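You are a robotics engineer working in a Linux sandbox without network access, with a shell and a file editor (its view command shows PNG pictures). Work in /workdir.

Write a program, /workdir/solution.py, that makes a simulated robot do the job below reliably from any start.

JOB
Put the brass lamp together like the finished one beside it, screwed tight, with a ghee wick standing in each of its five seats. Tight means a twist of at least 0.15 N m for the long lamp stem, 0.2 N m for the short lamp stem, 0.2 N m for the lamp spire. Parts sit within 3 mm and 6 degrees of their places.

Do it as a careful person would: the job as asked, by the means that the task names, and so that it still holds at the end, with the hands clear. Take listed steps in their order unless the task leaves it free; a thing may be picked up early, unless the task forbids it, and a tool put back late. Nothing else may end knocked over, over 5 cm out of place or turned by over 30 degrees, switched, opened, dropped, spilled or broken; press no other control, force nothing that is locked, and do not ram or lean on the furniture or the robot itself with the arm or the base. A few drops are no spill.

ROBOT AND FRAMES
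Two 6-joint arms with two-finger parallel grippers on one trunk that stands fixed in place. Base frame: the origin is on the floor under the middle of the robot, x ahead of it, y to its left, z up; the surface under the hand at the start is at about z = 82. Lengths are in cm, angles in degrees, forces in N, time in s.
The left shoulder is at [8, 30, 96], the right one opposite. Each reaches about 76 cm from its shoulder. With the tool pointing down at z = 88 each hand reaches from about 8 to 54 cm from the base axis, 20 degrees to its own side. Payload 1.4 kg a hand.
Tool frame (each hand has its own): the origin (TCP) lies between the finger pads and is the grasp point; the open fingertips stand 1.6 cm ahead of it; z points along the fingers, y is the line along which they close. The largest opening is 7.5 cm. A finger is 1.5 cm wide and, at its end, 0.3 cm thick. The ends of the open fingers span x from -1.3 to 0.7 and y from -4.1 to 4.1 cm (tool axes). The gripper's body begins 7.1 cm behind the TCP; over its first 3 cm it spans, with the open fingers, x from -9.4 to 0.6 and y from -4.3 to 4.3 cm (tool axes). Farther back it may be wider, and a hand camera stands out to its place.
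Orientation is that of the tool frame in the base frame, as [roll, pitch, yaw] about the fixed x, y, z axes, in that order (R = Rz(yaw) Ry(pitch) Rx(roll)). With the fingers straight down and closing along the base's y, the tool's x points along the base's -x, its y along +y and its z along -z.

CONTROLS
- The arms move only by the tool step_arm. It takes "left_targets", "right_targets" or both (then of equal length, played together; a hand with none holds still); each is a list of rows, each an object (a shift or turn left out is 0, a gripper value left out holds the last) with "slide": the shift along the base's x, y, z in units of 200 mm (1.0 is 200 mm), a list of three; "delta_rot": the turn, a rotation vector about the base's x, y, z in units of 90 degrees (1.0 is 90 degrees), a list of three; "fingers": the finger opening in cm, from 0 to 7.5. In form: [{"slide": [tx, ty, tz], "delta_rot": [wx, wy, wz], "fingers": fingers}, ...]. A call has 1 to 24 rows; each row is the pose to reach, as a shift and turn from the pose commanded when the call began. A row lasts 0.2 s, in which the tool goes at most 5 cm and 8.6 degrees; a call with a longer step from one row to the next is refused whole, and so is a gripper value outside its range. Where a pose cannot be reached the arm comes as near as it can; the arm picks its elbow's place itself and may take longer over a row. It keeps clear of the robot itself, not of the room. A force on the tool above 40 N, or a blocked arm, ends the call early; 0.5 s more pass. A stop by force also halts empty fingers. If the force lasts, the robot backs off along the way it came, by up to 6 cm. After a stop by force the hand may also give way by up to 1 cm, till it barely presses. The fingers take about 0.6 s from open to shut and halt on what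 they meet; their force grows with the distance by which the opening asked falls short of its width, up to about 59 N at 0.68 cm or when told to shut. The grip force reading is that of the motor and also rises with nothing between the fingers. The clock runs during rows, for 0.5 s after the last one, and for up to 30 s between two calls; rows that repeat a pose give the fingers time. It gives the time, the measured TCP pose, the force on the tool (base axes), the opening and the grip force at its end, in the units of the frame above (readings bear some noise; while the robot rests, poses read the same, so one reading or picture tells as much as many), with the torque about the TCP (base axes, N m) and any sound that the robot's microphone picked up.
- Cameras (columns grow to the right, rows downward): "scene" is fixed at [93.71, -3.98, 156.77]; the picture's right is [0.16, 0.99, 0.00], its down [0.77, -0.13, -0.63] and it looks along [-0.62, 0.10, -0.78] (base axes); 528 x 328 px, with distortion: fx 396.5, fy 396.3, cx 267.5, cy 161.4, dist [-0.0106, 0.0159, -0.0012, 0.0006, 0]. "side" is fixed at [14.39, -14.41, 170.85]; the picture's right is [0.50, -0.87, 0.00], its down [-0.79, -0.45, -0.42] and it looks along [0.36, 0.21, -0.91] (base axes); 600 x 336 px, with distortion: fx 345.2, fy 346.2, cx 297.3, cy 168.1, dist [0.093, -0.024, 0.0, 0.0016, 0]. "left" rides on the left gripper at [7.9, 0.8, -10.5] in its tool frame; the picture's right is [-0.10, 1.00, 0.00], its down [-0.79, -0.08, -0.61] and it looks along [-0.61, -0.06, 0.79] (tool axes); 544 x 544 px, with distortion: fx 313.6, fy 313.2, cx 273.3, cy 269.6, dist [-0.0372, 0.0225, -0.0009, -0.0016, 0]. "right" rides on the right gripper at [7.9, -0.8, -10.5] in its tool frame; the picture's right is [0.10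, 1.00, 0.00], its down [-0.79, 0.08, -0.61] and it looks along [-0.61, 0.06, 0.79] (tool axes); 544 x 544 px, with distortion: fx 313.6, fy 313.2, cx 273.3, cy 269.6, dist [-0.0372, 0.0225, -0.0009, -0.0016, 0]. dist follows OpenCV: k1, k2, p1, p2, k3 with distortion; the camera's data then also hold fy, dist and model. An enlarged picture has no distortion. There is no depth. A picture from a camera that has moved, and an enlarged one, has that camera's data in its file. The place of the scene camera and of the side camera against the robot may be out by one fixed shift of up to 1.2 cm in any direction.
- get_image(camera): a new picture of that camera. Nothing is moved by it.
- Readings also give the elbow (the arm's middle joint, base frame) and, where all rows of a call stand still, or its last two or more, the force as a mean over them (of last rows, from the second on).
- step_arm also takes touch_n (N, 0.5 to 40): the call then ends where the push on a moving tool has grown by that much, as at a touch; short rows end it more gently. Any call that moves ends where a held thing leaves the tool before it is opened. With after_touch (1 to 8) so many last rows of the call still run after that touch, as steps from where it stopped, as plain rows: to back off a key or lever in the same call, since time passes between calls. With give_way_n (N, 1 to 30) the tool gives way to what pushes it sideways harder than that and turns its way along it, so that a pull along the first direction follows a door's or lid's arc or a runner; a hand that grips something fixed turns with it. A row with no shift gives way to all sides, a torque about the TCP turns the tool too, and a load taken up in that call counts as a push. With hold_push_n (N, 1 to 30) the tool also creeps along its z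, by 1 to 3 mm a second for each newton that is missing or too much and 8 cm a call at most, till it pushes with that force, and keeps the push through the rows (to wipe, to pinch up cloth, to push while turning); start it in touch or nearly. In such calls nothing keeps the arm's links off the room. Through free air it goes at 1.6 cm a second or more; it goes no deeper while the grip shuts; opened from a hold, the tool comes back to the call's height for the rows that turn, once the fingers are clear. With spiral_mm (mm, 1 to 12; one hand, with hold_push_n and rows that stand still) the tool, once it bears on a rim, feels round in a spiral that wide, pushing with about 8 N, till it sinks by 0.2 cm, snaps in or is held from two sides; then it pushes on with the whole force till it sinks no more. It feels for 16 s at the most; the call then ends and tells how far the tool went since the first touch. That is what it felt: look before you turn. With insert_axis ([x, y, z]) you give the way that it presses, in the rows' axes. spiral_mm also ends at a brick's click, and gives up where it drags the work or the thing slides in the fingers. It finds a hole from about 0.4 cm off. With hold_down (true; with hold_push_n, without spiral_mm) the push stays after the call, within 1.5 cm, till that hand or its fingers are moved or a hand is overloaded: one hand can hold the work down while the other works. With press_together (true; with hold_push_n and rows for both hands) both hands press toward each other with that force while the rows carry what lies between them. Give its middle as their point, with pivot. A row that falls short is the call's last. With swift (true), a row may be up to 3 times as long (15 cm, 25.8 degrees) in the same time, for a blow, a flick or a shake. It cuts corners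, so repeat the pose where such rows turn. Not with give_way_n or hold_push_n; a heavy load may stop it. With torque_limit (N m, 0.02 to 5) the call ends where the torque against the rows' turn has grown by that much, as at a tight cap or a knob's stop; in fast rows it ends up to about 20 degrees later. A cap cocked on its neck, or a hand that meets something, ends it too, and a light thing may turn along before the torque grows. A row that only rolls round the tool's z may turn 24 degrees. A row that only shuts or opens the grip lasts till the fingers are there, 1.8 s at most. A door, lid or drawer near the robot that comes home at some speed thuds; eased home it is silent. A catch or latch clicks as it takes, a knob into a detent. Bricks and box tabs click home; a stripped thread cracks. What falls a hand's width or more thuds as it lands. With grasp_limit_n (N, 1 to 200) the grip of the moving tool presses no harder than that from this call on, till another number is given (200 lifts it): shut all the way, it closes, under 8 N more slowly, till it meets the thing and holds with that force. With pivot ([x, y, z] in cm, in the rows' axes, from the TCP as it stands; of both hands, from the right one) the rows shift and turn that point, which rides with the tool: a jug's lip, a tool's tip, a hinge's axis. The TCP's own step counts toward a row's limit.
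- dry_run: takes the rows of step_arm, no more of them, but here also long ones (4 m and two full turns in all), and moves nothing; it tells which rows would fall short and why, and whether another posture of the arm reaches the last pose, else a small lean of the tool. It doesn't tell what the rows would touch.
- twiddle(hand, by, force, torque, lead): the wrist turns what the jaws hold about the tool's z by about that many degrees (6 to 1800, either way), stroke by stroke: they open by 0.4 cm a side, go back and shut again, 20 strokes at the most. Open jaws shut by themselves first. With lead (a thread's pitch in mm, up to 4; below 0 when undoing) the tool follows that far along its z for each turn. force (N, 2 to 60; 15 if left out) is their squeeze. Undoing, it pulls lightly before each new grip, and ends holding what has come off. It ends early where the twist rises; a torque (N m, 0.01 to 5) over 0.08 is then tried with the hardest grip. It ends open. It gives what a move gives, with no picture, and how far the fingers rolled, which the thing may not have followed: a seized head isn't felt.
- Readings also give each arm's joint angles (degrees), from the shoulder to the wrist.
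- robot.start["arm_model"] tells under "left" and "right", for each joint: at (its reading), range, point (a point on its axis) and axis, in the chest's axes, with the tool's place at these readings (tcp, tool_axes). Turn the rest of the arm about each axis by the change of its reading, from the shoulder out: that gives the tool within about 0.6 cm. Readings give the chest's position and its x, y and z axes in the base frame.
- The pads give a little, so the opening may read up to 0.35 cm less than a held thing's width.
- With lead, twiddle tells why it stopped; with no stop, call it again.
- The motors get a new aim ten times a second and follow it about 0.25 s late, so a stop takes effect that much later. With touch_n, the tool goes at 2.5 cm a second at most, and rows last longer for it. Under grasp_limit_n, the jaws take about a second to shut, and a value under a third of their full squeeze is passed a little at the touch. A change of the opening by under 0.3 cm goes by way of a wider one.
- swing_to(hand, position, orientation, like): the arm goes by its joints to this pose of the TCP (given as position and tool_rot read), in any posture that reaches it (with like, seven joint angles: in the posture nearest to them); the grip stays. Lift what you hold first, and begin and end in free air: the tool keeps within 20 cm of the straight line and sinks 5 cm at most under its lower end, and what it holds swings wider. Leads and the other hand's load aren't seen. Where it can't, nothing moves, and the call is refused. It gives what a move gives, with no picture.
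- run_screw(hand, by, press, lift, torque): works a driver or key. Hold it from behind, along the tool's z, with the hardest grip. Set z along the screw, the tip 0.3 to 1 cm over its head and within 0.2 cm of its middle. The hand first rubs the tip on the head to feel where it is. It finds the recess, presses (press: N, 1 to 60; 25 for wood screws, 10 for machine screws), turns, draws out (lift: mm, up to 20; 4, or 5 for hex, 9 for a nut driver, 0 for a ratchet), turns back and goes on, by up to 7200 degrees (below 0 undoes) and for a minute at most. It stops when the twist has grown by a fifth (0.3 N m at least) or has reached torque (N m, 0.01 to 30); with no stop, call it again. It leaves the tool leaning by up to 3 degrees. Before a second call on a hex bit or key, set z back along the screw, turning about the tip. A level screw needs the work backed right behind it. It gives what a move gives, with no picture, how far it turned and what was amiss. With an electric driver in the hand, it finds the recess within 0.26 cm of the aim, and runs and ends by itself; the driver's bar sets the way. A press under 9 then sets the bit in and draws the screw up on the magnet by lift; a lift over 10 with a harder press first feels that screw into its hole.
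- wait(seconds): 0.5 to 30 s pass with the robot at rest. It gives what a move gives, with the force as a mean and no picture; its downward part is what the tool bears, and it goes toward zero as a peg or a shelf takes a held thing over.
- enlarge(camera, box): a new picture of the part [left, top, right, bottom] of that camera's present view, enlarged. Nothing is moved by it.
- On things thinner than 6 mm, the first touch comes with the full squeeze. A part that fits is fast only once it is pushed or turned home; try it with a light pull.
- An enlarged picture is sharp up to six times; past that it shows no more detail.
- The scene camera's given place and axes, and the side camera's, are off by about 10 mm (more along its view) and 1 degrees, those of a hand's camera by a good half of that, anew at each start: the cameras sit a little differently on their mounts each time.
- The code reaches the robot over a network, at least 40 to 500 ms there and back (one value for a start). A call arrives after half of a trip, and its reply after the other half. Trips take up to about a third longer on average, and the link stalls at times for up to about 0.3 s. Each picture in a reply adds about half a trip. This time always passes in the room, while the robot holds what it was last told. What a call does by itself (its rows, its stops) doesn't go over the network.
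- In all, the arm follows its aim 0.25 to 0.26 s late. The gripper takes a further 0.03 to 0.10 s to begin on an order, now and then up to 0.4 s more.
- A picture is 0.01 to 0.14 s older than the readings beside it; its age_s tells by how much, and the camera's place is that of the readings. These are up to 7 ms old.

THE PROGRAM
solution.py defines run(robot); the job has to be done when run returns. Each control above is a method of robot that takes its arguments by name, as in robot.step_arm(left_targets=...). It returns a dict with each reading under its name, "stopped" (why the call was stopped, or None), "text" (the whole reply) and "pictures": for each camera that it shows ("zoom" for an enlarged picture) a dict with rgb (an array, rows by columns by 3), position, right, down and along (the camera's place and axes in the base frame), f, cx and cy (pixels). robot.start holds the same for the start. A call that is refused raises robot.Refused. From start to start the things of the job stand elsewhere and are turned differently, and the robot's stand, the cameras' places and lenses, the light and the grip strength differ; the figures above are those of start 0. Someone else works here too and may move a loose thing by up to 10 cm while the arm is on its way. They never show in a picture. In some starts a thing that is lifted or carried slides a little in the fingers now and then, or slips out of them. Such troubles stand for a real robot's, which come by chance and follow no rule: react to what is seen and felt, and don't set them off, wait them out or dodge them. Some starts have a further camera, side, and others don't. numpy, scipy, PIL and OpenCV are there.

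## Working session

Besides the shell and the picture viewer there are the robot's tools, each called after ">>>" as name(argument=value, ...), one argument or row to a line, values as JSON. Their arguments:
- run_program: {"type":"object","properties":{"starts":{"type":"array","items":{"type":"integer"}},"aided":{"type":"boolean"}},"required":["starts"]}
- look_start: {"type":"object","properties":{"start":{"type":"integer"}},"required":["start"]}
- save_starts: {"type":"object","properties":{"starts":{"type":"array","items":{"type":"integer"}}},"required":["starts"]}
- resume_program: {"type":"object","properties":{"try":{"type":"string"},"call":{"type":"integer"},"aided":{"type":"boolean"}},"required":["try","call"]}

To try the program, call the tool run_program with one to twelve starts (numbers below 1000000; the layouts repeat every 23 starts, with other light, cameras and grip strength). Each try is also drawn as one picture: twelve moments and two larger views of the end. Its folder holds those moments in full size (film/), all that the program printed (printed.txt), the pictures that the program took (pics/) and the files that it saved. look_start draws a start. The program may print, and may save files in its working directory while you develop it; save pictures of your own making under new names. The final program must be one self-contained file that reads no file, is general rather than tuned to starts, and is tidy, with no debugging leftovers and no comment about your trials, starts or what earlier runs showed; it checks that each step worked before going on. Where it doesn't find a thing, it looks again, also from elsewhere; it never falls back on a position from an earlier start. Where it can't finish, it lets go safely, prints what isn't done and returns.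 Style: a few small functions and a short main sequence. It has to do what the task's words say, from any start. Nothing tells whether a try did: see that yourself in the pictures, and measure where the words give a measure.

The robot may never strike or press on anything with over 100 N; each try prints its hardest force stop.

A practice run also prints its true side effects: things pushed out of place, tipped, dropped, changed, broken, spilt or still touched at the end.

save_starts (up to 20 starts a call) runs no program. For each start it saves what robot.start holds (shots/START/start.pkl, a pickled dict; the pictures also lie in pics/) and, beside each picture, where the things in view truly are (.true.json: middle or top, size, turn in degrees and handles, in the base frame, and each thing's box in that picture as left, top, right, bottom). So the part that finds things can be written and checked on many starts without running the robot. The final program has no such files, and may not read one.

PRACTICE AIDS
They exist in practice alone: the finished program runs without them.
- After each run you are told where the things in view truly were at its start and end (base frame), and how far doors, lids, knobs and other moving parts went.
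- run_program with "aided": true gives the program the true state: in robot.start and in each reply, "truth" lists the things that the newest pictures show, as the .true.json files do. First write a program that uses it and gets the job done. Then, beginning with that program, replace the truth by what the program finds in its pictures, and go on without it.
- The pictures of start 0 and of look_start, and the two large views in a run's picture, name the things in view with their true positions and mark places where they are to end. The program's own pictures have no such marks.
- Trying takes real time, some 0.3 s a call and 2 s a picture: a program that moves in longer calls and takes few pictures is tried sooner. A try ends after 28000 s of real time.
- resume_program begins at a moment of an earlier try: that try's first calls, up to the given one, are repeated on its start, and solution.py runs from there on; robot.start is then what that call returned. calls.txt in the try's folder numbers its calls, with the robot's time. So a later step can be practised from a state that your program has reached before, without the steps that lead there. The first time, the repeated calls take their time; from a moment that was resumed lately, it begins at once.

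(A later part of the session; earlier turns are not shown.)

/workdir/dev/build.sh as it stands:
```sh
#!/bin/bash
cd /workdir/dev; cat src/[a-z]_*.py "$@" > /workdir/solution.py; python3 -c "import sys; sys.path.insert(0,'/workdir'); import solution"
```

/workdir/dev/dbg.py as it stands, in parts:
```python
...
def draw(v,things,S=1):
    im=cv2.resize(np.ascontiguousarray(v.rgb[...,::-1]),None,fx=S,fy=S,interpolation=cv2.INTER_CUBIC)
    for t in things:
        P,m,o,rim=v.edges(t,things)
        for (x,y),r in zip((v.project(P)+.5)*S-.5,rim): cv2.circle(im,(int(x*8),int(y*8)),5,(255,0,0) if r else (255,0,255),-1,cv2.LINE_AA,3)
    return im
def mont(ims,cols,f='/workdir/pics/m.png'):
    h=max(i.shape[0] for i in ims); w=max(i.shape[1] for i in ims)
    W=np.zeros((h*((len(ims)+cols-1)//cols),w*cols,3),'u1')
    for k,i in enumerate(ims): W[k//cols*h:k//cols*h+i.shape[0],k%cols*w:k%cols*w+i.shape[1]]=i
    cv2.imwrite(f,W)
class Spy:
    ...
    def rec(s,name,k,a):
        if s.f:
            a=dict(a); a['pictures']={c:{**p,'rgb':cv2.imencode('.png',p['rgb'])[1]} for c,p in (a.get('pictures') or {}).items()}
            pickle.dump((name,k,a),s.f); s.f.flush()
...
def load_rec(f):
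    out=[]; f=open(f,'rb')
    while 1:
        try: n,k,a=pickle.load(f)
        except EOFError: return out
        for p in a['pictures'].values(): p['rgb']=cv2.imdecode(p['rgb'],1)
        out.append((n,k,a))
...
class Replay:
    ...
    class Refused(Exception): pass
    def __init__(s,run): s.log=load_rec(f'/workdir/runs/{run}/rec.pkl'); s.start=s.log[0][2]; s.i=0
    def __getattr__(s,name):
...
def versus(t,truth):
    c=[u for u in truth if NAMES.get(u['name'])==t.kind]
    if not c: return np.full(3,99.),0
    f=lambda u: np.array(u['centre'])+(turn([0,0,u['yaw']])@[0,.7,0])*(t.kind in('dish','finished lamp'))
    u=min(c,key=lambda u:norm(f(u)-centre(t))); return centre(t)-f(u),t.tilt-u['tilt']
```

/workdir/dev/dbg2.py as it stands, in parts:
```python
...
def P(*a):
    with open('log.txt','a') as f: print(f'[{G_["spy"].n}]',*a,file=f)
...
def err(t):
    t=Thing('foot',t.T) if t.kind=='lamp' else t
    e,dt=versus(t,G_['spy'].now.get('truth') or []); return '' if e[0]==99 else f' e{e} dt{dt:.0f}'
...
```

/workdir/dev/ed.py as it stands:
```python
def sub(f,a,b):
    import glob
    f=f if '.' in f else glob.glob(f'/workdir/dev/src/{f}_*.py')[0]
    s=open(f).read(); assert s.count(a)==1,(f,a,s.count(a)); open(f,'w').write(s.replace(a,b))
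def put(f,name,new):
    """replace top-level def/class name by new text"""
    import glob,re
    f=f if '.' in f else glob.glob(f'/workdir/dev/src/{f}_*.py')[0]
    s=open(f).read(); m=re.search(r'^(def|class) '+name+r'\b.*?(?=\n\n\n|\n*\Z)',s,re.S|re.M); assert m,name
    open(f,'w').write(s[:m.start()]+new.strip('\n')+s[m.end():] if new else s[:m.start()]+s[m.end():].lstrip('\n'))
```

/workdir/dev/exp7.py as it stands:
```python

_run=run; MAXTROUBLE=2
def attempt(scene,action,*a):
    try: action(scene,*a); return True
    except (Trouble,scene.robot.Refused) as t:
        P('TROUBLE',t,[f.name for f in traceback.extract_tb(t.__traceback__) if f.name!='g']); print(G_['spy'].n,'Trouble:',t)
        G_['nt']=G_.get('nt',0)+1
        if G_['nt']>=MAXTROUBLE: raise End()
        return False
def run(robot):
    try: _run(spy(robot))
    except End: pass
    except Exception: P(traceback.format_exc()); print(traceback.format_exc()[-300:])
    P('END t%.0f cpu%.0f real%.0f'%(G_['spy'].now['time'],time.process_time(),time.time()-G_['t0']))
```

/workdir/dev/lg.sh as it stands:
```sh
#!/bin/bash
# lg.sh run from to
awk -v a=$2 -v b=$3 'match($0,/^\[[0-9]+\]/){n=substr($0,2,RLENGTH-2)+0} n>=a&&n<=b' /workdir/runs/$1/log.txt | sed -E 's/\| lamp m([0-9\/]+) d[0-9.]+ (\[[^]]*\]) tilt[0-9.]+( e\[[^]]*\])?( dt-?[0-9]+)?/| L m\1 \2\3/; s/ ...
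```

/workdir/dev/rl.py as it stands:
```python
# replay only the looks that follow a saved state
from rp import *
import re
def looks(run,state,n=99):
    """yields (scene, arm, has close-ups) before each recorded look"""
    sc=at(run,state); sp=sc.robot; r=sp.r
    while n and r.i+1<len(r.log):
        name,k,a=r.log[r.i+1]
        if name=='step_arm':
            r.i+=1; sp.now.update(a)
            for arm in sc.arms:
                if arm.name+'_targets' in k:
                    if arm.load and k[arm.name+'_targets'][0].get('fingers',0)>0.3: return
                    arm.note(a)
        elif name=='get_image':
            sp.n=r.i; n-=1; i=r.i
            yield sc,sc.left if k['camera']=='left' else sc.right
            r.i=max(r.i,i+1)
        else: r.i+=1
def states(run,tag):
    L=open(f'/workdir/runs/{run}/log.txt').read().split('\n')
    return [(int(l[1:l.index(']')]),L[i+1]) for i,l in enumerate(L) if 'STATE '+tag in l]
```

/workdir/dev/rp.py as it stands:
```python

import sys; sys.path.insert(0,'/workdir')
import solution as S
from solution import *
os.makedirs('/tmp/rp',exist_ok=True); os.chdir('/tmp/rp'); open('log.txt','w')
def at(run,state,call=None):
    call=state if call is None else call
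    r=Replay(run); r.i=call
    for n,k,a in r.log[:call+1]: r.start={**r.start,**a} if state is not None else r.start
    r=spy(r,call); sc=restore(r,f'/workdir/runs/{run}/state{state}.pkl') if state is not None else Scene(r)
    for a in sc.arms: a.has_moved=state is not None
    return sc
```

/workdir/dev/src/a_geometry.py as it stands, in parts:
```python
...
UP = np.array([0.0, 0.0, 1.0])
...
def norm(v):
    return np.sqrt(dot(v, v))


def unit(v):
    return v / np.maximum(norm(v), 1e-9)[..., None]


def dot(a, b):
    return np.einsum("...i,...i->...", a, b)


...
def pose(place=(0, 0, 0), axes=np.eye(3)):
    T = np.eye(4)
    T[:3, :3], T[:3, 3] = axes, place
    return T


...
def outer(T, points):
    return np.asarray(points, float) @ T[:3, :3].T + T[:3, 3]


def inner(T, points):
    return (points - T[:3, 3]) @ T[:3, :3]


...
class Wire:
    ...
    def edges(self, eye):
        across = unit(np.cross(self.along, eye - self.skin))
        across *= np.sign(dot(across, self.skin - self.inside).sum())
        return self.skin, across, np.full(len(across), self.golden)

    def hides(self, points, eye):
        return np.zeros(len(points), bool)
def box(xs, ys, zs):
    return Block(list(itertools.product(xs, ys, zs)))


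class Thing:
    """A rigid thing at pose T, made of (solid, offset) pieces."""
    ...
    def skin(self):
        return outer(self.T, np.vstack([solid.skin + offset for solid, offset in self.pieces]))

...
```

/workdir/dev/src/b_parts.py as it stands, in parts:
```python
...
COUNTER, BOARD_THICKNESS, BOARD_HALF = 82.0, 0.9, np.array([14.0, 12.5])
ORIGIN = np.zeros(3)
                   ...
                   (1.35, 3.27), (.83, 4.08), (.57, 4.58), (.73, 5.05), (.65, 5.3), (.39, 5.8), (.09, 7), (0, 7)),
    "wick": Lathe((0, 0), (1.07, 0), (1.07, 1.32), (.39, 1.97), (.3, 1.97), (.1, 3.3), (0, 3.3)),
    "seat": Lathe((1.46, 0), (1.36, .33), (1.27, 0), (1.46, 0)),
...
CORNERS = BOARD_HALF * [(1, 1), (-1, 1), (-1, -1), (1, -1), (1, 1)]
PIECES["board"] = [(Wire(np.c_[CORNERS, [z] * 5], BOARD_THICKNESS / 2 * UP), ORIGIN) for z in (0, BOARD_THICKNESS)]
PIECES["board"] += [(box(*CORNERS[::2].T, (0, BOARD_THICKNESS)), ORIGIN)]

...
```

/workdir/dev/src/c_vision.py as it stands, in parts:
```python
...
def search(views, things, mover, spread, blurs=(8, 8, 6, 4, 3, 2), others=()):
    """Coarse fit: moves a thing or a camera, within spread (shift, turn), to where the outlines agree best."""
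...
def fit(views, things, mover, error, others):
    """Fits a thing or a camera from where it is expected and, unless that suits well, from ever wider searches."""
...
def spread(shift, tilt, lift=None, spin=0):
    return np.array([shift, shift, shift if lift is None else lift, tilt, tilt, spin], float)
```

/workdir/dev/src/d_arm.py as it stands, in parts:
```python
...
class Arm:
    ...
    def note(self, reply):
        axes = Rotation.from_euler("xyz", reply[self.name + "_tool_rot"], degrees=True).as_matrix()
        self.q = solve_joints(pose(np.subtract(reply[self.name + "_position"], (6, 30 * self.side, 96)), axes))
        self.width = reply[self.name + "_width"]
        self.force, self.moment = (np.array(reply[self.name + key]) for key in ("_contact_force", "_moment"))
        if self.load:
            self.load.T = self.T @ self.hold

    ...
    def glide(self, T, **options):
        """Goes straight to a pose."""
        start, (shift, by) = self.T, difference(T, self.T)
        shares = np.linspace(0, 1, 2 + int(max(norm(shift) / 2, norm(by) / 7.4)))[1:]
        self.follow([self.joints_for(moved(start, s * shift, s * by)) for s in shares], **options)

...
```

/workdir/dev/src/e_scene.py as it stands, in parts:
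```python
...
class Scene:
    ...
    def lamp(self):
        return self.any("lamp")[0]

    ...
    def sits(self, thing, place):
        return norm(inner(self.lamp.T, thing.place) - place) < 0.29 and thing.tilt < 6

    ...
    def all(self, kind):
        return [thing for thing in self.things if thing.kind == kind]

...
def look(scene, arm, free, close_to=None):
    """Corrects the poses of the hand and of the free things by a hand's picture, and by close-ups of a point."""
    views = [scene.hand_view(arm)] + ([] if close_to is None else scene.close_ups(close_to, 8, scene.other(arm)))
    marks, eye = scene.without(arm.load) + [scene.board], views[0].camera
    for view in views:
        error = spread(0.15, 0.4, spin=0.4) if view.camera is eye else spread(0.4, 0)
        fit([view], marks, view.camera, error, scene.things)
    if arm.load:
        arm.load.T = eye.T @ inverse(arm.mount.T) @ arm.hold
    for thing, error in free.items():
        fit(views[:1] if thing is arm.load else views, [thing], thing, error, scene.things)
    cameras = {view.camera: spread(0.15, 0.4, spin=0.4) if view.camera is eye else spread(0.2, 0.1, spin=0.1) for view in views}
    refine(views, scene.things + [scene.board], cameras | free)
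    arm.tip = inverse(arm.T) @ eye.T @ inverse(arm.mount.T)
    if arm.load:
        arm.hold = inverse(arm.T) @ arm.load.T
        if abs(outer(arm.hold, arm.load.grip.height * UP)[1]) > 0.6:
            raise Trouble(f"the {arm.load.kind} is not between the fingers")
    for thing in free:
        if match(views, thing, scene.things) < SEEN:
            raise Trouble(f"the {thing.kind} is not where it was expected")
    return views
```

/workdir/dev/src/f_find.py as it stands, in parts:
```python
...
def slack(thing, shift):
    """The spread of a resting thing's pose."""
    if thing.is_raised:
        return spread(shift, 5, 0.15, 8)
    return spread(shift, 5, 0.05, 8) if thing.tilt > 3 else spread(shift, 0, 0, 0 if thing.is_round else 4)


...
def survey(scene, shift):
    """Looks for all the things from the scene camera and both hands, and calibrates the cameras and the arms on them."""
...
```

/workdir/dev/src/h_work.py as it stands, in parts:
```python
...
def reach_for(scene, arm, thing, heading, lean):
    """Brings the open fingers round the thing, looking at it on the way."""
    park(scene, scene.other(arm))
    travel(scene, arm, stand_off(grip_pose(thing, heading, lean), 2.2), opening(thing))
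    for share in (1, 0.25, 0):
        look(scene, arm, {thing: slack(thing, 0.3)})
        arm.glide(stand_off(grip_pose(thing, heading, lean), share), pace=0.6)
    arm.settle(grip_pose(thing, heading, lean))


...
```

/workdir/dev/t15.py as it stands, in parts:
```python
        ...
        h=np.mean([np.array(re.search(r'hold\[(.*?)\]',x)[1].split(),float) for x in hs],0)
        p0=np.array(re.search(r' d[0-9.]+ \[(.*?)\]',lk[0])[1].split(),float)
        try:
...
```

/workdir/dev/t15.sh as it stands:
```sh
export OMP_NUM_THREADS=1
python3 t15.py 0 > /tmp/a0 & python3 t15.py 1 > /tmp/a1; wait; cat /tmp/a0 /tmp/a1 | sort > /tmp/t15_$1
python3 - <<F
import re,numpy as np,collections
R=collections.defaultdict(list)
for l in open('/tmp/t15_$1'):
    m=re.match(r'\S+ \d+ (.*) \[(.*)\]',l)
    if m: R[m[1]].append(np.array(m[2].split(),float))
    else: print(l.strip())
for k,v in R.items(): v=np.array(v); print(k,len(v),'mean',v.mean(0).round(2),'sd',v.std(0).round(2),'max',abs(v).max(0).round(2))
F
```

```bash
cd /workdir/dev; cat > /tmp/e.py <<'E'
import sys; sys.path.insert(0,'/workdir/dev')
from ed import *
sub('a','''        across *= np.sign(dot(across, self.skin - self.inside).sum())
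        return self.skin, across, np.full(len(across), self.golden)''','''        across *= np.sign(dot(across, self.skin - self.inside).sum())
        steps = norm(np.gradient(unit(self.skin - eye), axis=0))
        _, even = np.unique(np.cumsum(steps) // np.quantile(steps, 0.8), return_index=True)
        return self.skin[even], across[even], np.full(len(even), self.golden)''')
sub('a','''[(box(*CORNERS[::2].T, (0, BOARD_THICKNESS)), ORIGIN)]''','''[(box(*CORNERS[::2].T, (0, BOARD_THICKNESS - 0.25)), ORIGIN)]''')
sub('h','''look(scene, arm, {thing: slack(thing, 0.3)})
        arm.glide(stand_off''','''look(scene, arm, {thing: slack(thing, 0.3) + NEAR})
        arm.glide(stand_off''')
sub('h','''TIGHT =''','''NEAR = spread(0, 0, 0.1)
TIGHT =''')
E
python3 /tmp/e.py; ./build.sh dbg.py dbg2.py exp7.py; bash t15.sh b; sed -i 's/spread(0.15, 0.4, spin=0.4)/spread(0.25, 0.4, spin=0.4)/' src/e_scene.py;  ./build.sh dbg.py dbg2.py exp7.py; bash t15.sh c; paste <(cut -c1-60 /tmp/t15_old) <(sed 's/.*\[/[/' /tmp/t15_b) <(sed 's/.*\[/[/' /tmp/t15_c) | grep -E "wick|collar"
```

```text
collar 9 mean [ 0.07 -0.07  0.12] sd [0.08 0.07 0.08] max [0.19 0.2  0.3 ]
long stem 9 mean [0.12 0.01 0.07] sd [0.09 0.06 0.06] max [0.27 0.11 0.14]
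short stem 4 mean [ 0.03 -0.05  0.14] sd [0.06 0.06 0.14] max [0.12 0.14 0.3 ]
dish 4 mean [ 0.08 -0.06  0.04] sd [0.05 0.05 0.03] max [0.14 0.11 0.07]
spire 4 mean [ 0.06 -0.01  0.08] sd [0.03 0.07 0.03] max [0.1  0.1  0.13]
wick 14 mean [ 0.01 -0.04  0.16] sd [0.1  0.1  0.22] max [0.19 0.29 0.54]
collar 9 mean [ 0.08 -0.07  0.12] sd [0.08 0.07 0.09] max [0.2 0.2 0.3]
long stem 9 mean [0.12 0.01 0.06] sd [0.09 0.06 0.06] max [0.27 0.11 0.14]
short stem 4 mean [ 0.03 -0.05  0.14] sd [0.06 0.06 0.14] max [0.12 0.14 0.29]
dish 4 mean [ 0.08 -0.06  0.04] sd [0.05 0.05 0.02] max [0.14 0.11 0.06]
spire 4 mean [ 0.06 -0.01  0.08] sd [0.03 0.07 0.03] max [0.1  0.1  0.13]
wick 14 mean [ 0.   -0.04  0.17] sd [0.11 0.1  0.24] max [0.19 0.29 0.65]
017_start43 185 collar [ 0.03 -0.03  0.12] tip0.47 z0.00	[ 0.03 -0.03  0.11] tip0.47 z0.00	[ 0.03 -0.03  0.11] tip0.47 z0.00
017_start47 180 collar [ 0.04 -0.13  0.06] tip0.41 z0.00	[ 0.05 -0.13  0.05] tip0.42 z0.00	[ 0.05 -0.13  0.05] tip0.42 z0.00
017_start68 200 collar [-0.04 -0.02  0.21] tip0.49 z0.00	[-0.04 -0.02  0.19] tip0.50 z0.00	[-0.04 -0.02  0.19] tip0.50 z0.00
018_start50 211 collar [ 0.19 -0.2   0.32] tip0.39 z0.00	[ 0.19 -0.2   0.3 ] tip0.40 z0.00	[ 0.2 -0.2  0.3] tip0.40 z0.00
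018_start50 334 collar [ 0.16 -0.14  0.19] tip0.37 z0.00	[ 0.17 -0.14  0.17] tip0.37 z0.00	[ 0.17 -0.14  0.18] tip0.37 z0.00
018_start59 213 collar [-0.05 -0.01  0.08] tip0.46 z0.00	[-0.04 -0.    0.07] tip0.46 z0.00	[-0.04 -0.01  0.07] tip0.46 z0.00
018_start59 607 wick [-0.01 -0.14  0.13] tip0.13 z0.00	[-0.01 -0.14  0.12] tip0.16 z0.00	[-0.01 -0.14  0.11] tip0.16 z0.00
018_start59 657 wick [ 0.04  0.02 -0.02] tip0.26 z0.00	[ 0.06  0.02 -0.09] tip0.26 z0.00	[ 0.09  0.04 -0.16] tip0.34 z0.00
018_start59 699 wick [0.01 0.02 0.01] tip0.33 z0.00	[ 0.02  0.02 -0.02] tip0.31 z0.00	[0.01 0.02 0.01] tip0.37 z0.00
018_start59 763 wick [-0.13  0.06  0.58] tip0.30 z0.00	[-0.14  0.06  0.54] tip0.39 z0.00	[-0.19  0.04  0.65] tip0.50 z0.00
018_start67 260 collar [ 0.11 -0.09  0.03] tip0.32 z0.00	[ 0.12 -0.09  0.02] tip0.33 z0.00	[ 0.12 -0.09  0.02] tip0.33 z0.00
018_start67 654 wick [-0.08 -0.05  0.1 ] tip0.21 z0.00	[-0.08 -0.05  0.09] tip0.23 z0.00	[-0.08 -0.05  0.09] tip0.22 z0.00
018_start67 714 wick [ 0.17 -0.12  0.3 ] tip0.37 z0.00	[ 0.19 -0.12  0.28] tip0.38 z0.00	[ 0.18 -0.12  0.28] tip0.38 z0.00
018_start67 746 wick [ 0.01 -0.04  0.23] tip0.36 z0.00	[ 0.01 -0.04  0.22] tip0.35 z0.00	[ 0.01 -0.04  0.23] tip0.36 z0.00
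018_start67 776 wick [-0.05 -0.31  0.38] tip0.04 z0.00	[-0.06 -0.29  0.37] tip0.24 z0.00	[-0.06 -0.29  0.37] tip0.24 z0.00
018_start67 806 wick [ 0.06 -0.14  0.04] tip0.48 z0.00	[ 0.06 -0.14  0.04] tip0.48 z0.00	[ 0.07 -0.14  0.  ] tip0.53 z0.00
019_start53 219 collar [ 0.11 -0.    0.08] tip0.34 z0.00	[0.11 0.   0.06] tip0.34 z0.00	[0.11 0.   0.06] tip0.34 z0.00
019_start53 756 wick [ 0.04 -0.03  0.15] tip0.08 z0.00	[ 0.14 -0.01 -0.22] tip0.22 z0.00	[ 0.14 -0.01 -0.22] tip0.22 z0.00
019_start53 847 wick [-0.17  0.11  0.51] tip0.48 z0.00	[-0.16  0.11  0.49] tip0.49 z0.00	[-0.18  0.11  0.5 ] tip0.50 z0.00
019_start53 879 wick [-0.06  0.09  0.42] tip0.43 z0.00	[-0.04  0.09  0.38] tip0.44 z0.00	[-0.04  0.09  0.38] tip0.44 z0.00
019_start58 246 collar [0.08 0.02 0.07] tip0.65 z0.00	[0.08 0.02 0.07] tip0.66 z0.00	[0.08 0.02 0.06] tip0.66 z0.00
019_start58 572 wick [ 0.1  -0.05 -0.02] tip0.43 z0.00	[ 0.11 -0.05 -0.04] tip0.44 z0.00	[ 0.1  -0.05 -0.04] tip0.45 z0.00
019_start58 621 wick [0.01 0.03 0.15] tip0.20 z0.00	[0.02 0.03 0.13] tip0.20 z0.00	[0.02 0.03 0.12] tip0.20 z0.00Traceback (most recent call last):
  File "/tmp/e.py", line 8, in <module>
    sub('a','''[(box(*CORNERS[::2].T, (0, BOARD_THICKNESS)), ORIGIN)]''','''[(box(*CORNERS[::2].T, (0, BOARD_THICKNESS - 0.25)), ORIGIN)]''')
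    ~~~^^^^^^^^^^^^^^^^^^^^^^^^^^^^^^^^^^^^^^^^^^^^^^^^^^^^^^^^^^^^^^^^^^^^^^^^^^^^^^^^^^^^^^^^^^^^^^^^^^^^^^^^^^^^^^^^^^^^^^^^^^^^^^^^^^^^^^
  File "/workdir/dev/ed.py", line 4, in sub
    s=open(f).read(); assert s.count(a)==1,(f,a,s.count(a)); open(f,'w').write(s.replace(a,b))
                             ^^^^^^^^^^^^^
AssertionError: ('/workdir/dev/src/a_geometry.py', '[(box(*CORNERS[::2].T, (0, BOARD_THICKNESS)), ORIGIN)]', 0)
```

```bash
cd /workdir/dev; cat > /tmp/e.py <<'E'
import sys; sys.path.insert(0,'/workdir/dev')
from ed import *
sub('b','''[(box(*CORNERS[::2].T, (0, BOARD_THICKNESS)), ORIGIN)]''','''[(box(*CORNERS[::2].T, (0, BOARD_THICKNESS - 0.25)), ORIGIN)]''')
sub('h','''look(scene, arm, {thing: slack(thing, 0.3)})
        arm.glide(stand_off''','''look(scene, arm, {thing: slack(thing, 0.3) + NEAR})
        arm.glide(stand_off''')
sub('h','''TIGHT =''','''NEAR = spread(0, 0, 0.1)
TIGHT =''')
E
python3 /tmp/e.py; ./build.sh dbg.py dbg2.py exp7.py; bash t15.sh b;  paste <(cut -c1-60 /tmp/t15_old) <(sed 's/.*\[/[/' /tmp/t15_b) | grep -E "wick|collar"; ./lg.sh 018_start59 763 790; ./lg.sh 019_start53 847 862
```

```text
collar 9 mean [ 0.15 -0.05 -0.06] sd [0.07 0.07 0.08] max [0.28 0.18 0.16]
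long stem 9 mean [0.12 0.01 0.03] sd [0.09 0.06 0.05] max [0.29 0.12 0.09]
short stem 4 mean [ 0.16 -0.04 -0.08] sd [0.05 0.06 0.06] max [0.21 0.13 0.18]
dish 4 mean [ 0.08 -0.06  0.04] sd [0.04 0.04 0.03] max [0.13 0.11 0.07]
spire 4 mean [ 0.1  -0.01 -0.02] sd [0.04 0.06 0.03] max [0.14 0.09 0.06]
wick 14 mean [-0.02 -0.05  0.23] sd [0.09 0.11 0.18] max [0.18 0.31 0.61]
017_start43 185 collar [ 0.03 -0.03  0.12] tip0.47 z0.00	[ 0.12 -0.01 -0.08] tip0.47 z0.12
017_start47 180 collar [ 0.04 -0.13  0.06] tip0.41 z0.00	[ 0.12 -0.12 -0.13] tip0.41 z0.13
017_start68 200 collar [-0.04 -0.02  0.21] tip0.49 z0.00	[ 0.05 -0.01 -0.01] tip0.49 z0.09
018_start50 211 collar [ 0.19 -0.2   0.32] tip0.39 z0.00	[ 0.28 -0.18  0.09] tip0.38 z0.12
018_start50 334 collar [ 0.16 -0.14  0.19] tip0.37 z0.00	[ 0.25 -0.11 -0.03] tip0.36 z0.13
018_start59 213 collar [-0.05 -0.01  0.08] tip0.46 z0.00	[ 0.08  0.01 -0.16] tip0.46 z0.12
018_start59 607 wick [-0.01 -0.14  0.13] tip0.13 z0.00	[-0.07 -0.15  0.26] tip0.17 z-0.08
018_start59 657 wick [ 0.04  0.02 -0.02] tip0.26 z0.00	[-0.03 -0.01  0.15] tip0.27 z-0.07
018_start59 699 wick [0.01 0.02 0.01] tip0.33 z0.00	[ 0.02  0.02 -0.  ] tip0.36 z0.01
018_start59 763 wick [-0.13  0.06  0.58] tip0.30 z0.00	[-0.18  0.04  0.61] tip0.48 z0.02
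018_start67 260 collar [ 0.11 -0.09  0.03] tip0.32 z0.00	[ 0.16 -0.09 -0.08] tip0.31 z0.08
018_start67 654 wick [-0.08 -0.05  0.1 ] tip0.21 z0.00	[-0.08 -0.05  0.08] tip0.23 z0.01
018_start67 714 wick [ 0.17 -0.12  0.3 ] tip0.37 z0.00	[ 0.16 -0.12  0.31] tip0.38 z0.00
018_start67 746 wick [ 0.01 -0.04  0.23] tip0.36 z0.00	[-0.09 -0.05  0.4 ] tip0.35 z-0.04
018_start67 776 wick [-0.05 -0.31  0.38] tip0.04 z0.00	[-0.13 -0.31  0.5 ] tip0.24 z-0.03
018_start67 806 wick [ 0.06 -0.14  0.04] tip0.48 z0.00	[ 0.03 -0.18  0.13] tip0.19 z0.14
019_start53 219 collar [ 0.11 -0.    0.08] tip0.34 z0.00	[0.13 0.   0.03] tip0.34 z0.04
019_start53 756 wick [ 0.04 -0.03  0.15] tip0.08 z0.00	[ 0.09 -0.02 -0.05] tip0.23 z-0.08
019_start53 847 wick [-0.17  0.11  0.51] tip0.48 z0.00	[-0.08  0.12  0.19] tip0.46 z0.21
019_start53 879 wick [-0.06  0.09  0.42] tip0.43 z0.00	[-0.06  0.1   0.37] tip0.44 z0.02
019_start58 246 collar [0.08 0.02 0.07] tip0.65 z0.00	[ 0.16  0.02 -0.14] tip0.64 z0.12
019_start58 572 wick [ 0.1  -0.05 -0.02] tip0.43 z0.00	[ 0.07 -0.06  0.08] tip0.45 z-0.05
019_start58 621 wick [0.01 0.03 0.15] tip0.20 z0.00	[0.01 0.03 0.15] tip0.23 z-0.04
[763] -> survey 11 views lost ['wick'] 
 lamp m67 [47.52 32.94 82. ] tilt0 e[0.12 2.24 0. ] dt0 
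 finis m55 [52.87 52.61 82. ] tilt0 e[ 0.55 2.18 -0. ] dt0 
 wick m93 [ 36.12 -12.77 83.63] tilt119 e[-0.79 2.18 0.04] dt2 
 wick m69 [32.67 -4.95 82.9 ] tilt0 e[-0.63 2.35 0.05] dt0
[763] STATE wick t1368 cpu484 real2143
[763] set_wick 
[763] STATE move t1368 cpu484 real2143
[763] carry_out wick left take[ 1.55 -55. 48. 48. ] leave[ 1.22 -31.98 48. 48. ] to [43.78 35.65 99.18] tilt0
[765] l| wick m77 d0.16 [32.74 -5.1 82.9 ] tilt0.0 e[-0.56 2.2 0.05] dt0
[767] l| wick m88 d0.06 [32.74 -5.16 82.9 ] tilt0.0 e[-0.56 2.14 0.05] dt0
[769] l| wick m84 d0.39 [33.01 -5.44 82.9 ] tilt0.0 e[-0.29 1.86 0.05] dt0
[773] -> grip w0.39 f9.1 at[-0.06 0.03 0.79]
[774] -> pick_up w0.39 F[ 2.6 -3.2 -3.4] short[-0.23 -1.02 -0.36 0.36 0.17 -0.04] sag[-0. -0. -0. -0. -0. 0.] [33.12 -5.57 85.09] e[-0.18 1.94 -0.06] dt0
[774] STATE fit t1413 cpu485 real2185
[774] fit_on [-3.74 2.72 17.18] 0.35
[778] l| wick m66/98/84 d0.53 [ 43.4 35.2 101.58] tilt1.0 e[0.23 2.21 0.03] dt-1 | L m67/72/67 [47.53 32.94 82. ] e[0.13 2.24 0. ] hold[ 0.04 -0.06 0.44]
[847] look l tip 0.42 0.4
[847] -> find_yaw -148 dish [([55.6, 15.7, 99.8], 158.0, 0, 98.5)]
[847] STATE move t1517 cpu439 real2617
[847] carry_out wick left take[ 1.57 -57.67 44. 44. ] leave[ 0.61 -11.42 44. 44. ] to [57.33 20.2 99.22] tilt0
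[849] l| wick m97 d0.22 [ 40.07 -22.35 82. ] tilt0.0 e[0.67 0.45 0.05] dt0
[851] l| wick m99 d0.05 [ 40.06 -22.4 82. ] tilt0.0 e[0.66 0.4 0.05] dt0
[853] l| wick m96 d0.09 [ 40.07 -22.49 82. ] tilt0.0 e[0.67 0.31 0.05] dt0
[857] -> grip w0.32 f43.2 at[-0.02 0.1 0.84]
[858] -> pick_up w0.39 F[ 2.1 -3.7 -2.8] short[-0.01 -1.25 -0.87 0.42 -0.07 0.02] sag[-0. -0. -0. -0. -0. -0.] [ 39.96 -22.51 83.71] e[0.76 0.39 0.16] dt-1
[858] STATE fit t1538 cpu440 real2640
[858] fit_on [-3.74 -2.72 17.22] 0.30
[862] l| wick m91/81/94 d0.66 [ 56.74 19.99 101.54] tilt0.5 e[ 0.33 0.9 -0.01] dt1 | L m78/71/75 [55.78 16.01 82. ] e[0.38 0.81 0. ] hold[ 0.11 -0.01 0.34]
```

```bash
cd /workdir/dev; cat > /tmp/m.py <<'E'
import sys; sys.path.insert(0,'/workdir/dev')
from rl import *
ims=[]
for run,n in (('018_start59',763),('018_start67',776),('019_start53',879),('018_start67',746)):
  txt=open(f'/workdir/runs/{run}/log.txt').read().split('\n')
  lk=[x for x in txt if x.startswith('[') and int(x[1:x.index(']')])>n and ' look ' in x]
  p0=np.array(re.search(r' d[0-9.]+ \[(.*?)\]',lk[0])[1].split(),float)
  for sc,arm in looks(run,n,3):
    w=min(sc.all('wick'),key=lambda t:norm(t.place-p0))
    v=S.look(sc,arm,{w:slack(w,.3)+NEAR})[0]
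  ims.append(draw(v,sc.things+[sc.board],2)[:600]); P(err(sc.board))
mont(ims,2); print(open('log.txt').read())
E
python3 /tmp/m.py
```

```text
[765]  look l tip 0.20 0.2 | wick m74 d0.14 [32.74 -5.08 82.91] tilt0.0 e[-0.56  2.22  0.06] dt0
[767]  look l tip 0.20 0.5 | wick m87 d0.20 [32.89 -5.2  82.91] tilt0.0 e[-0.41  2.1   0.06] dt0
[769]  look l tip 0.48 0.2 | wick m86 d0.16 [32.76 -5.1  82.92] tilt0.0 e[-0.54  2.2   0.07] dt0
[769]  e[-0.44  2.11  0.05] dt0
[778]  look l tip 0.14 0.3 | wick m73 d0.24 [39.03  1.16 82.89] tilt0.0 e[ 0.53 -1.04  0.04] dt0
[780]  look l tip 0.30 0.5 | wick m76 d0.21 [39.17  1.   82.89] tilt0.0 e[ 0.67 -1.2   0.04] dt0
[782]  look l tip 0.24 0.3 | wick m82 d0.12 [39.12  1.11 82.87] tilt0.0 e[ 0.62 -1.09  0.02] dt0
[782]  e[ 0.38 -0.92  0.05] dt0
[881]  look l tip 0.32 0.5 | wick m76 d0.25 [ 39.68 -14.53  82.96] tilt0.0 e[0.68 0.57 0.11] dt0
[883]  look l tip 0.47 0.5 | wick m93 d0.14 [ 39.77 -14.63  82.92] tilt0.0 e[0.77 0.47 0.07] dt0
[885]  look l tip 0.44 0.4 | wick m95 d0.17 [ 39.61 -14.63  82.92] tilt0.0 e[0.61 0.47 0.07] dt0
[885]  e[0.51 0.79 0.05] dt0
[748]  look l tip 0.18 0.2 | wick m79 d0.15 [35.42 -6.99 82.89] tilt0.0 e[ 0.42 -0.99  0.04] dt0
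[750]  look l tip 0.32 0.2 | wick m82 d0.11 [35.46 -7.09 82.85] tilt0.0 e[ 0.46 -1.09  0.  ] dt0
[752]  look l tip 0.35 0.2 | wick m89 d0.12 [35.52 -7.19 82.86] tilt0.0 e[ 0.52 -1.19  0.01] dt0
[752]  e[ 0.38 -0.92  0.05] dt0
```

View /workdir/pics/m.png

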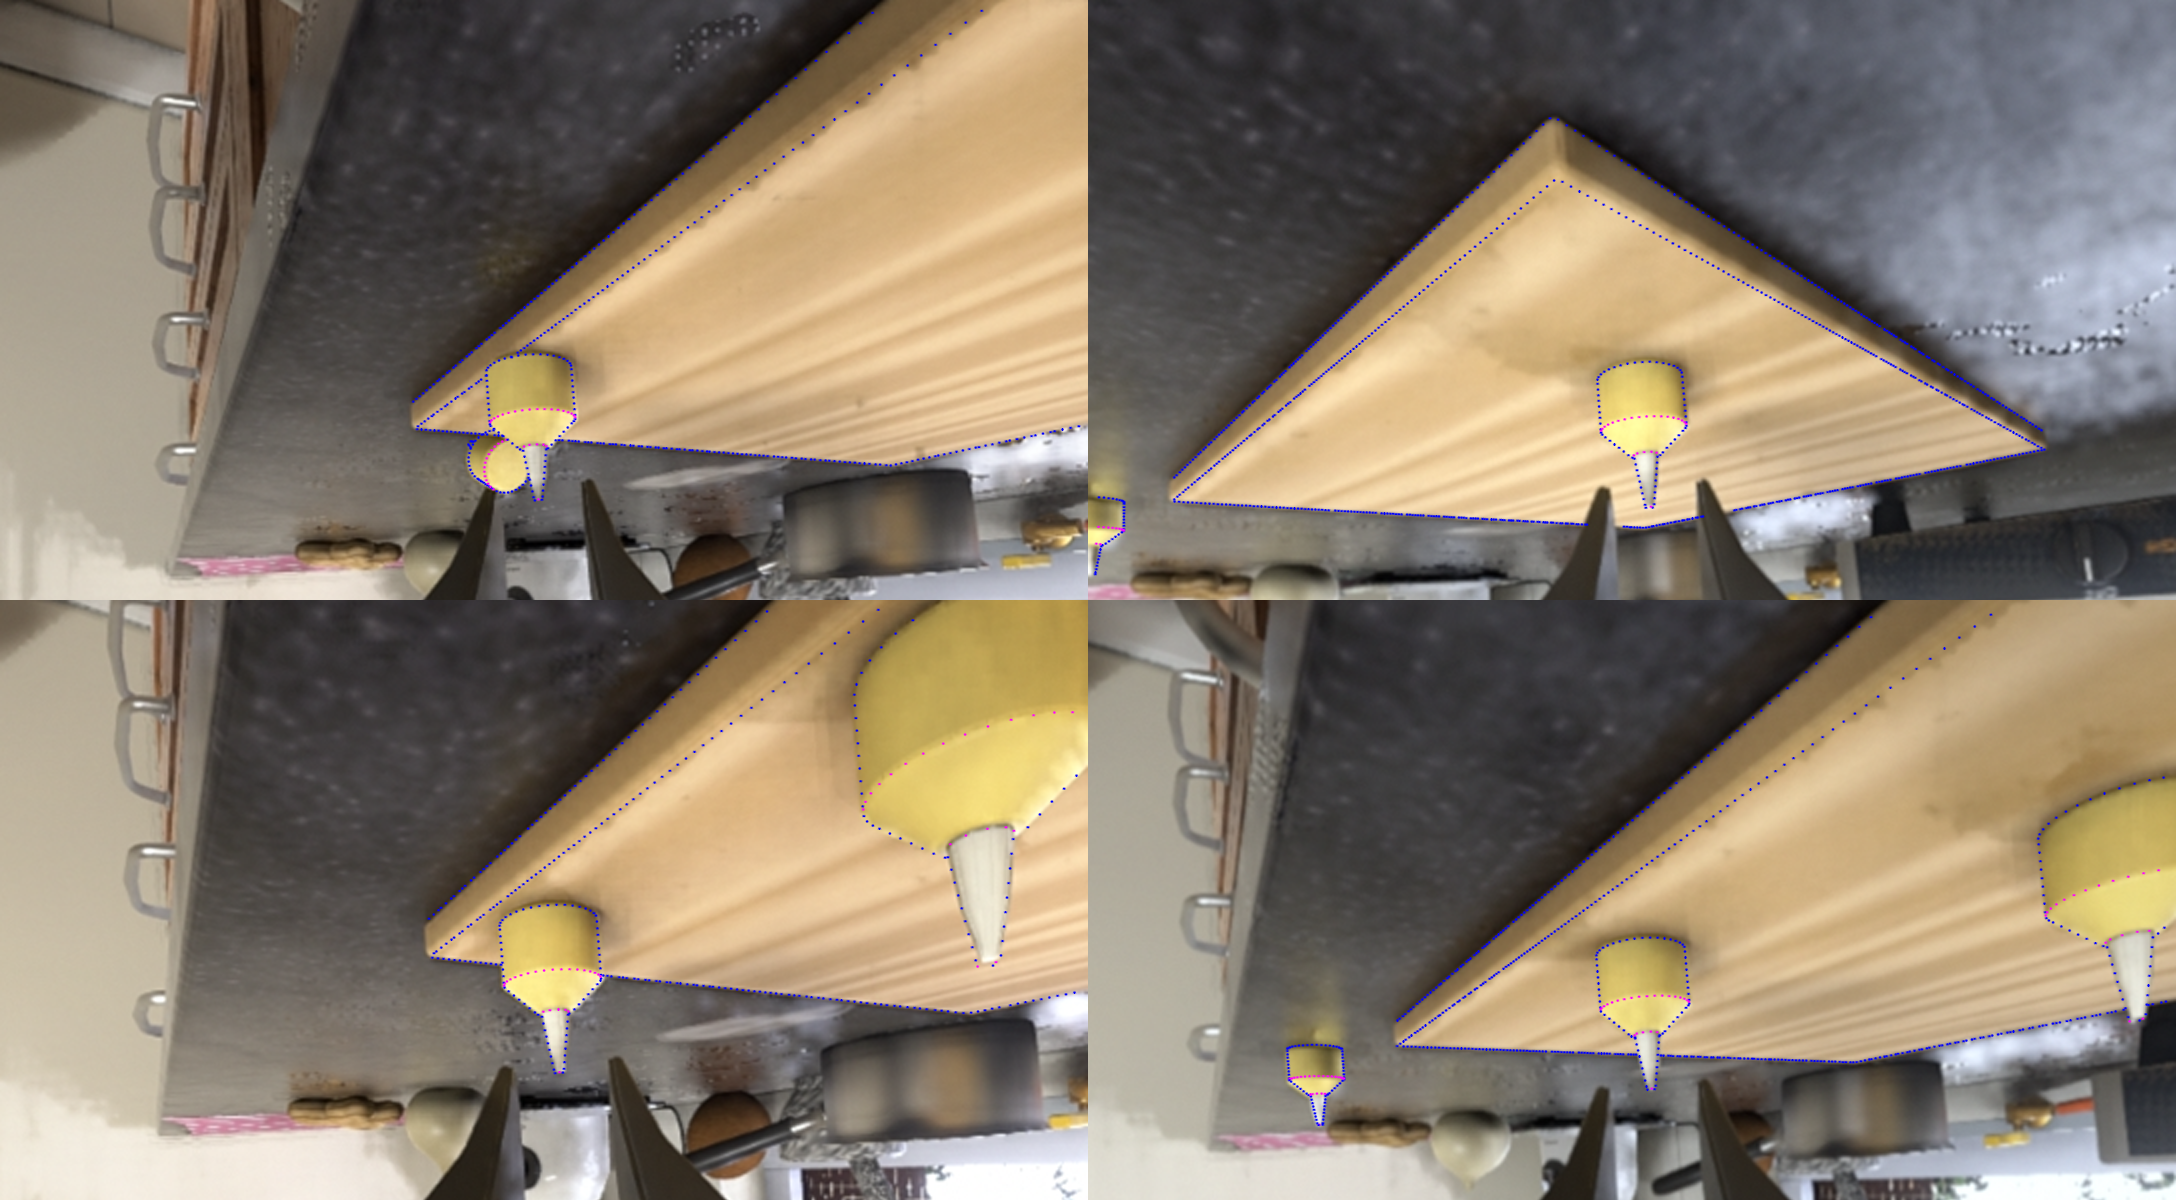

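```bash
cd /workdir/dev; cat > t16.py <<'E'
# fit_on looks: error of the load against the lamp
import sys; sys.path.insert(0,'/workdir/dev')
from rl import *
import glob
for d in sorted(glob.glob('/workdir/runs/01[89]_*'),key=lambda d:-os.path.getsize(d+'/log.txt'))[:4][int(sys.argv[1])::2]:
    run=d.split('/')[-1]; txt=open(d+'/log.txt').read().split('\n')
    log=load_rec(d+'/rec.pkl'); S.load_rec=lambda f:log
    for n,l in states(run,'fit'):
        out=[]; t0=time.process_time()
        m=re.search(r'fit_on \[(.*)\] (.*)',l); place=np.array(m[1].split(),float)
        try:
          for sc,arm in looks(run,n,7):
            t=arm.load
            S.look(sc,arm,{t:S.IN_HAND,sc.lamp:S.slack(sc.lamp,.15)},outer(sc.lamp.T,place+float(m[2])*UP))
            tr_=[u for i in range(sc.robot.r.i-2,sc.robot.r.i+1) for u in log[i][2].get('truth') or []]
            out.append(norm(versus(t,tr_)[0]-versus(Thing('foot',sc.lamp.T),tr_)[0]))
        except (Exception,End) as e: out.append(99); print(repr(e))
        print(run,n,t.kind,np.array(out),'%.1fs'%((time.process_time()-t0)/len(out)),flush=True)
E
cat > t16.sh <<'E'
export OMP_NUM_THREADS=1
python3 t16.py 0 > /tmp/a0 & python3 t16.py 1 > /tmp/a1; wait; cat /tmp/a0 /tmp/a1 | sort > /tmp/t16_$1
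E
cat > /tmp/e.py <<'E'
import sys; sys.path.insert(0,'/workdir/dev')
from ed import *
sub('b','''(1.07, 0), (1.07, 1.32), (.39, 1.97), (.3, 1.97), (.1, 3.3), (0, 3.3)''','''(1.05, 0), (1.05, 1.3), (.38, 1.94), (.29, 1.94), (.1, 3.22), (0, 3.22)''')
E
python3 /tmp/e.py; ./build.sh dbg.py dbg2.py exp7.py; time bash t16.sh a
python3 -c "
from ed import *
sub('e','fit(views[:1] if thing is arm.load else views, [thing]','fit(views, [thing]')"; ./build.sh dbg.py dbg2.py exp7.py; time bash t16.sh b; paste /tmp/t16_a <(sed 's/.*\[/[/' /tmp/t16_b)
```

```text
Still running in the background as job /tmp/bash_jobs.1000/24585b4f5fda (pid 4807).
real	6m43.498s
user	11m30.773s
sys	0m3.281s
```

```bash
cat /tmp/bash_jobs.1000/24585b4f5fda/stdout | sed 's/_start/ /; s/  */ /g'
```

```text
018 59 223 collar [0.09 0.1 0.05 0.14 0.1 ] 3.8s	[0.09 0.06 0.08 0.08 0.11] 3.9s
018 59 266 short stem [0.03 0.08 0.05] 4.6s	[0.04 0.07 0.06] 4.5s
018 59 396 dish [0.12 0.12 0.12 0.1 0.12] 4.2s	[0.12 0.11 0.12 0.1 0.12] 4.8s
018 59 437 spire [0.16 0.12 0.27 0.11 0.11 0.08 0.09] 5.3s	[0.16 0.12 0.14 0.11 0.11 0.08 0.09] 5.5s
018 59 45 long stem [0.1 0.11 0.11 0.09 0.06] 3.4s	[0.09 0.11 0.11 0.08 0.06] 3.7s
018 59 617 wick [0.12 0.11 0.08] 5.7s	[0.12 0.12 0.09] 5.5s
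018 59 667 wick [0.14 0.14 0.11 0.12 0.07] 5.9s	[0.15 0.14 0.13 0.14 0.08] 6.3s
018 59 710 wick [0.07 0.12 0.11] 5.9s	[0.07 0.13 0.1 ] 6.0s
018 59 774 wick [ 0.11 0.95 1.75 1.64 99. ] 5.7s	[ 0.12 0.31 99. ] 6.0s
018 67 117 long stem [0.15 0.1 0.09 0.07 0.11 0.12] 2.8s	[0.15 0.1 0.09 0.08 0.11 0.12] 3.9s
018 67 273 collar [0.08 0.06 0.07 0.02 0.04 0.07 0.09] 2.6s	[0.08 0.02 0.05 0.04 0.03 0.07 0.09] 3.5s
018 67 326 short stem [0.09 0.09 0.07 0.11] 2.8s	[0.07 0.08 0.07 0.1 ] 3.9s
018 67 467 dish [0.08 0.1 0.1 0.11 0.21] 3.1s	[0.09 0.11 0.12 0.12 0.19] 4.6s
018 67 512 spire [0.16 0.14 0.09] 4.8s	[0.16 0.14 0.09] 5.0s
018 67 663 wick [0.08 0.08 0.09 0.08] 6.5s	[0.08 0.08 0.09 0.07] 6.4s
018 67 725 wick [0.14 0.1 0.34] 6.6s	[0.14 0.12 0.09] 6.4s
018 67 757 wick [0.1 0.1 0.07] 6.0s	[0.07 0.1 0.07] 6.0s
018 67 786 wick [0.09 0.07 0.05] 6.7s	[0.08 0.07 0.05] 6.6s
018 67 817 wick [0.04 0.08 0.06 0.12 0.11] 6.6s	[0.04 0.08 0.06 0.12 0.11] 7.0s
019 53 231 collar [0.05 0.03 0.1 0.04] 3.3s	[0.06 0.04 0.08 0.05] 4.5s
019 53 272 short stem [0.07 0.06 0.12 0.15] 3.3s	[0.11 0.06 0.12 0.14] 4.3s
019 53 449 dish [0.1 0.08 0.12 0.09 0.15 0.15 0.1 ] 1.7s	[0.12 0.09 0.13 0.08 0.07 0.11 0.1 ] 3.5s
019 53 49 long stem [0.08 0.09 0.08] 3.6s	[0.08 0.09 0.08] 4.5s
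019 53 562 spire [0.14 0.16 0.18 0.15 0.11 0.13 0.18] 4.4s	[0.14 0.15 0.18 0.15 0.12 0.13 0.18] 4.8s
019 53 769 wick [0.22 0.25 0.16 0.15 0.13] 5.5s	[0.12 0.07 0.15 0.13 0.1 ] 5.6s
019 53 858 wick [0.13 0.12 0.09] 5.7s	[0.13 0.12 0.09] 5.7s
019 53 889 wick [0.21 0.16 0.11 0.14] 4.5s	[0.11 0.15 0.05 0.11] 4.6s
019 58 113 long stem [0.06 0.05 0.09 0.08 0.08 0.1 ] 3.8s	[0.06 0.05 0.09 0.08 0.08 0.1 ] 4.1s
019 58 255 collar [0.11 0.09 0.07 0.08 0.05] 4.1s	[0.05 0.02 0.04 0.05 0.06] 4.4s
019 58 293 short stem [0.19 0.1 0.14] 4.2s	[0.17 0.1 0.12] 4.7s
019 58 412 dish [0.13 0.18 0.12 0.18 0.18] 3.8s	[0.13 0.17 0.12 0.18 0.17] 4.9s
019 58 453 spire [0.12 0.14 0.19] 4.6s	[0.12 0.14 0.18] 4.7s
019 58 583 wick [0.11 0.11 0.05] 5.8s	[0.08 0.11 0.04] 5.8s
019 58 632 wick [0.07 0.11 0.08 0.11 0.11 0.47 0.38] 6.2s	[0.07 0.11 0.08 0.11 0.12 0.07 0.05] 6.3s
Trouble('the wick is not where it was expected')	Trouble('the wick is not where it was expected')
```

```bash
cd /workdir/dev; cat > /tmp/m.py <<'E'
import sys; sys.path.insert(0,'/workdir/dev')
from rp import *
sc=at('019_start63',70,166); r=sc.robot.r
part=sc.all('long stem')[0]; lamp=sc.lamp
for off in ([0,0,0],[.5,-.3,0],[-.4,.6,0]):
    lamp.T=pose(np.add([52.55,21.6,82],off)); part.T=pose(np.add([52.5,21.6,85.12],off))
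    for c in (None,1):
        r.i=166; S.look(sc,sc.left,{lamp:slack(lamp,.3),part:spread(.2,3,spin=3)},c and lamp.at(3.2))
    print(sc.sits(part,(0,0,3.2)), inner(lamp.T,part.place))
sc.things.remove(part); r.i=171
for a in sc.arms: a.note(r.log[171][2])
S.survey(sc,3)
print(open('log.txt').read())
E
OMP_NUM_THREADS=1 python3 /tmp/m.py | sed 's/  */ /g'
```

```text
True [-0.05 0. 3.11]
True [-0.02 -0.01 3.12]
True [-0.01 0.01 3.12]
[167] look l tip 0.54 0.2 | lamp m71 d0.07 [52.5 21.54 82. ] tilt0.0 e[0.7 0.24 0. ] dt0 | long m93 d0.17 [52.34 21.58 85.17] tilt0.3 e[ 0.56 0.27 -0.08] dt0
[170] look l tip 0.51 0.3 | lamp m70/83/55 d0.18 [52.33 21.56 82. ] tilt0.0 e[0.53 0.26 0. ] dt0 | long m93/66/56 d0.09 [52.28 21.56 85.11] tilt0.3 e[ 0.5 0.27 -0.14] dt0
[171] look l tip 0.83 0.4 | lamp m71 d0.32 [52.74 21.36 82. ] tilt0.0 e[0.94 0.06 0. ] dt0 | long m91 d0.34 [52.66 21.36 85.14] tilt0.2 e[ 0.86 0.04 -0.11] dt0
[174] look l tip 0.79 0.3 | lamp m72/82/76 d0.07 [52.67 21.38 82. ] tilt0.0 e[0.87 0.08 0. ] dt0 | long m89/68/93 d0.03 [52.66 21.37 85.12] tilt0.0 e[ 0.85 0.06 -0.13] dt0
[175] look l tip 0.47 0.3 | lamp m70 d0.19 [52.24 22.03 82. ] tilt0.0 e[0.44 0.73 0. ] dt0 | long m92 d0.18 [51.99 22.12 85.23] tilt0.3 e[ 0.21 0.83 -0.02] dt0
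[178] look l tip 0.37 0.2 | lamp m71/83/74 d0.09 [52.26 21.95 82. ] tilt0.0 e[0.46 0.65 0. ] dt0 | long m85/70/93 d0.33 [52.25 21.96 85.12] tilt0.2 e[ 0.46 0.67 -0.13] dt0
[178] survey 
[211] -> survey 11 views lost [] done 0 
 finis m72 [52.28 42.16 82. ] tilt0 e[0.42 0.72 0. ] dt0 
 dish m61 [60.36 -4.45 82.9 ] tilt0 e[ 0.46 0.59 -0. ] dt0 
 lamp m67 [52.27 21.93 82. ] tilt0 e[0.47 0.63 0. ] dt0 
 colla m88 [ 52.96 -18.49 82.9 ] tilt0 e[0.46 0.51 0.05] dt0 
 short m86 [ 35.33 -15.97 82. ] tilt0 e[0.43 0.53 0. ] dt0 
 spire m85 [46.1 5.99 82. ] tilt0 e[0.4 0.59 0. ] dt0 
 wick m85 [ 38.8 -28.52 82. ] tilt0 e[0.4 0.48 0.01] dt0 
 wick m93 [37.22 -5.98 83.08] tilt90 e[ 0.34 0.57 -0.02] dt0 
 long m82 [52.28 21.94 85.19] tilt0 e[ 0.47 0.64 -0.06] dt0 
 wick m68 [38.18 -2.75 82.9 ] tilt0 e[0.38 0.55 0.01] dt0 
 wick m65 [ 40.42 -10.46 82.9 ] tilt0 e[0.42 0.54 0.01] dt0 
 wick m60 [ 40.42 -15.48 82.9 ] tilt0 e[0.42 0.52 0.01] dt0
```

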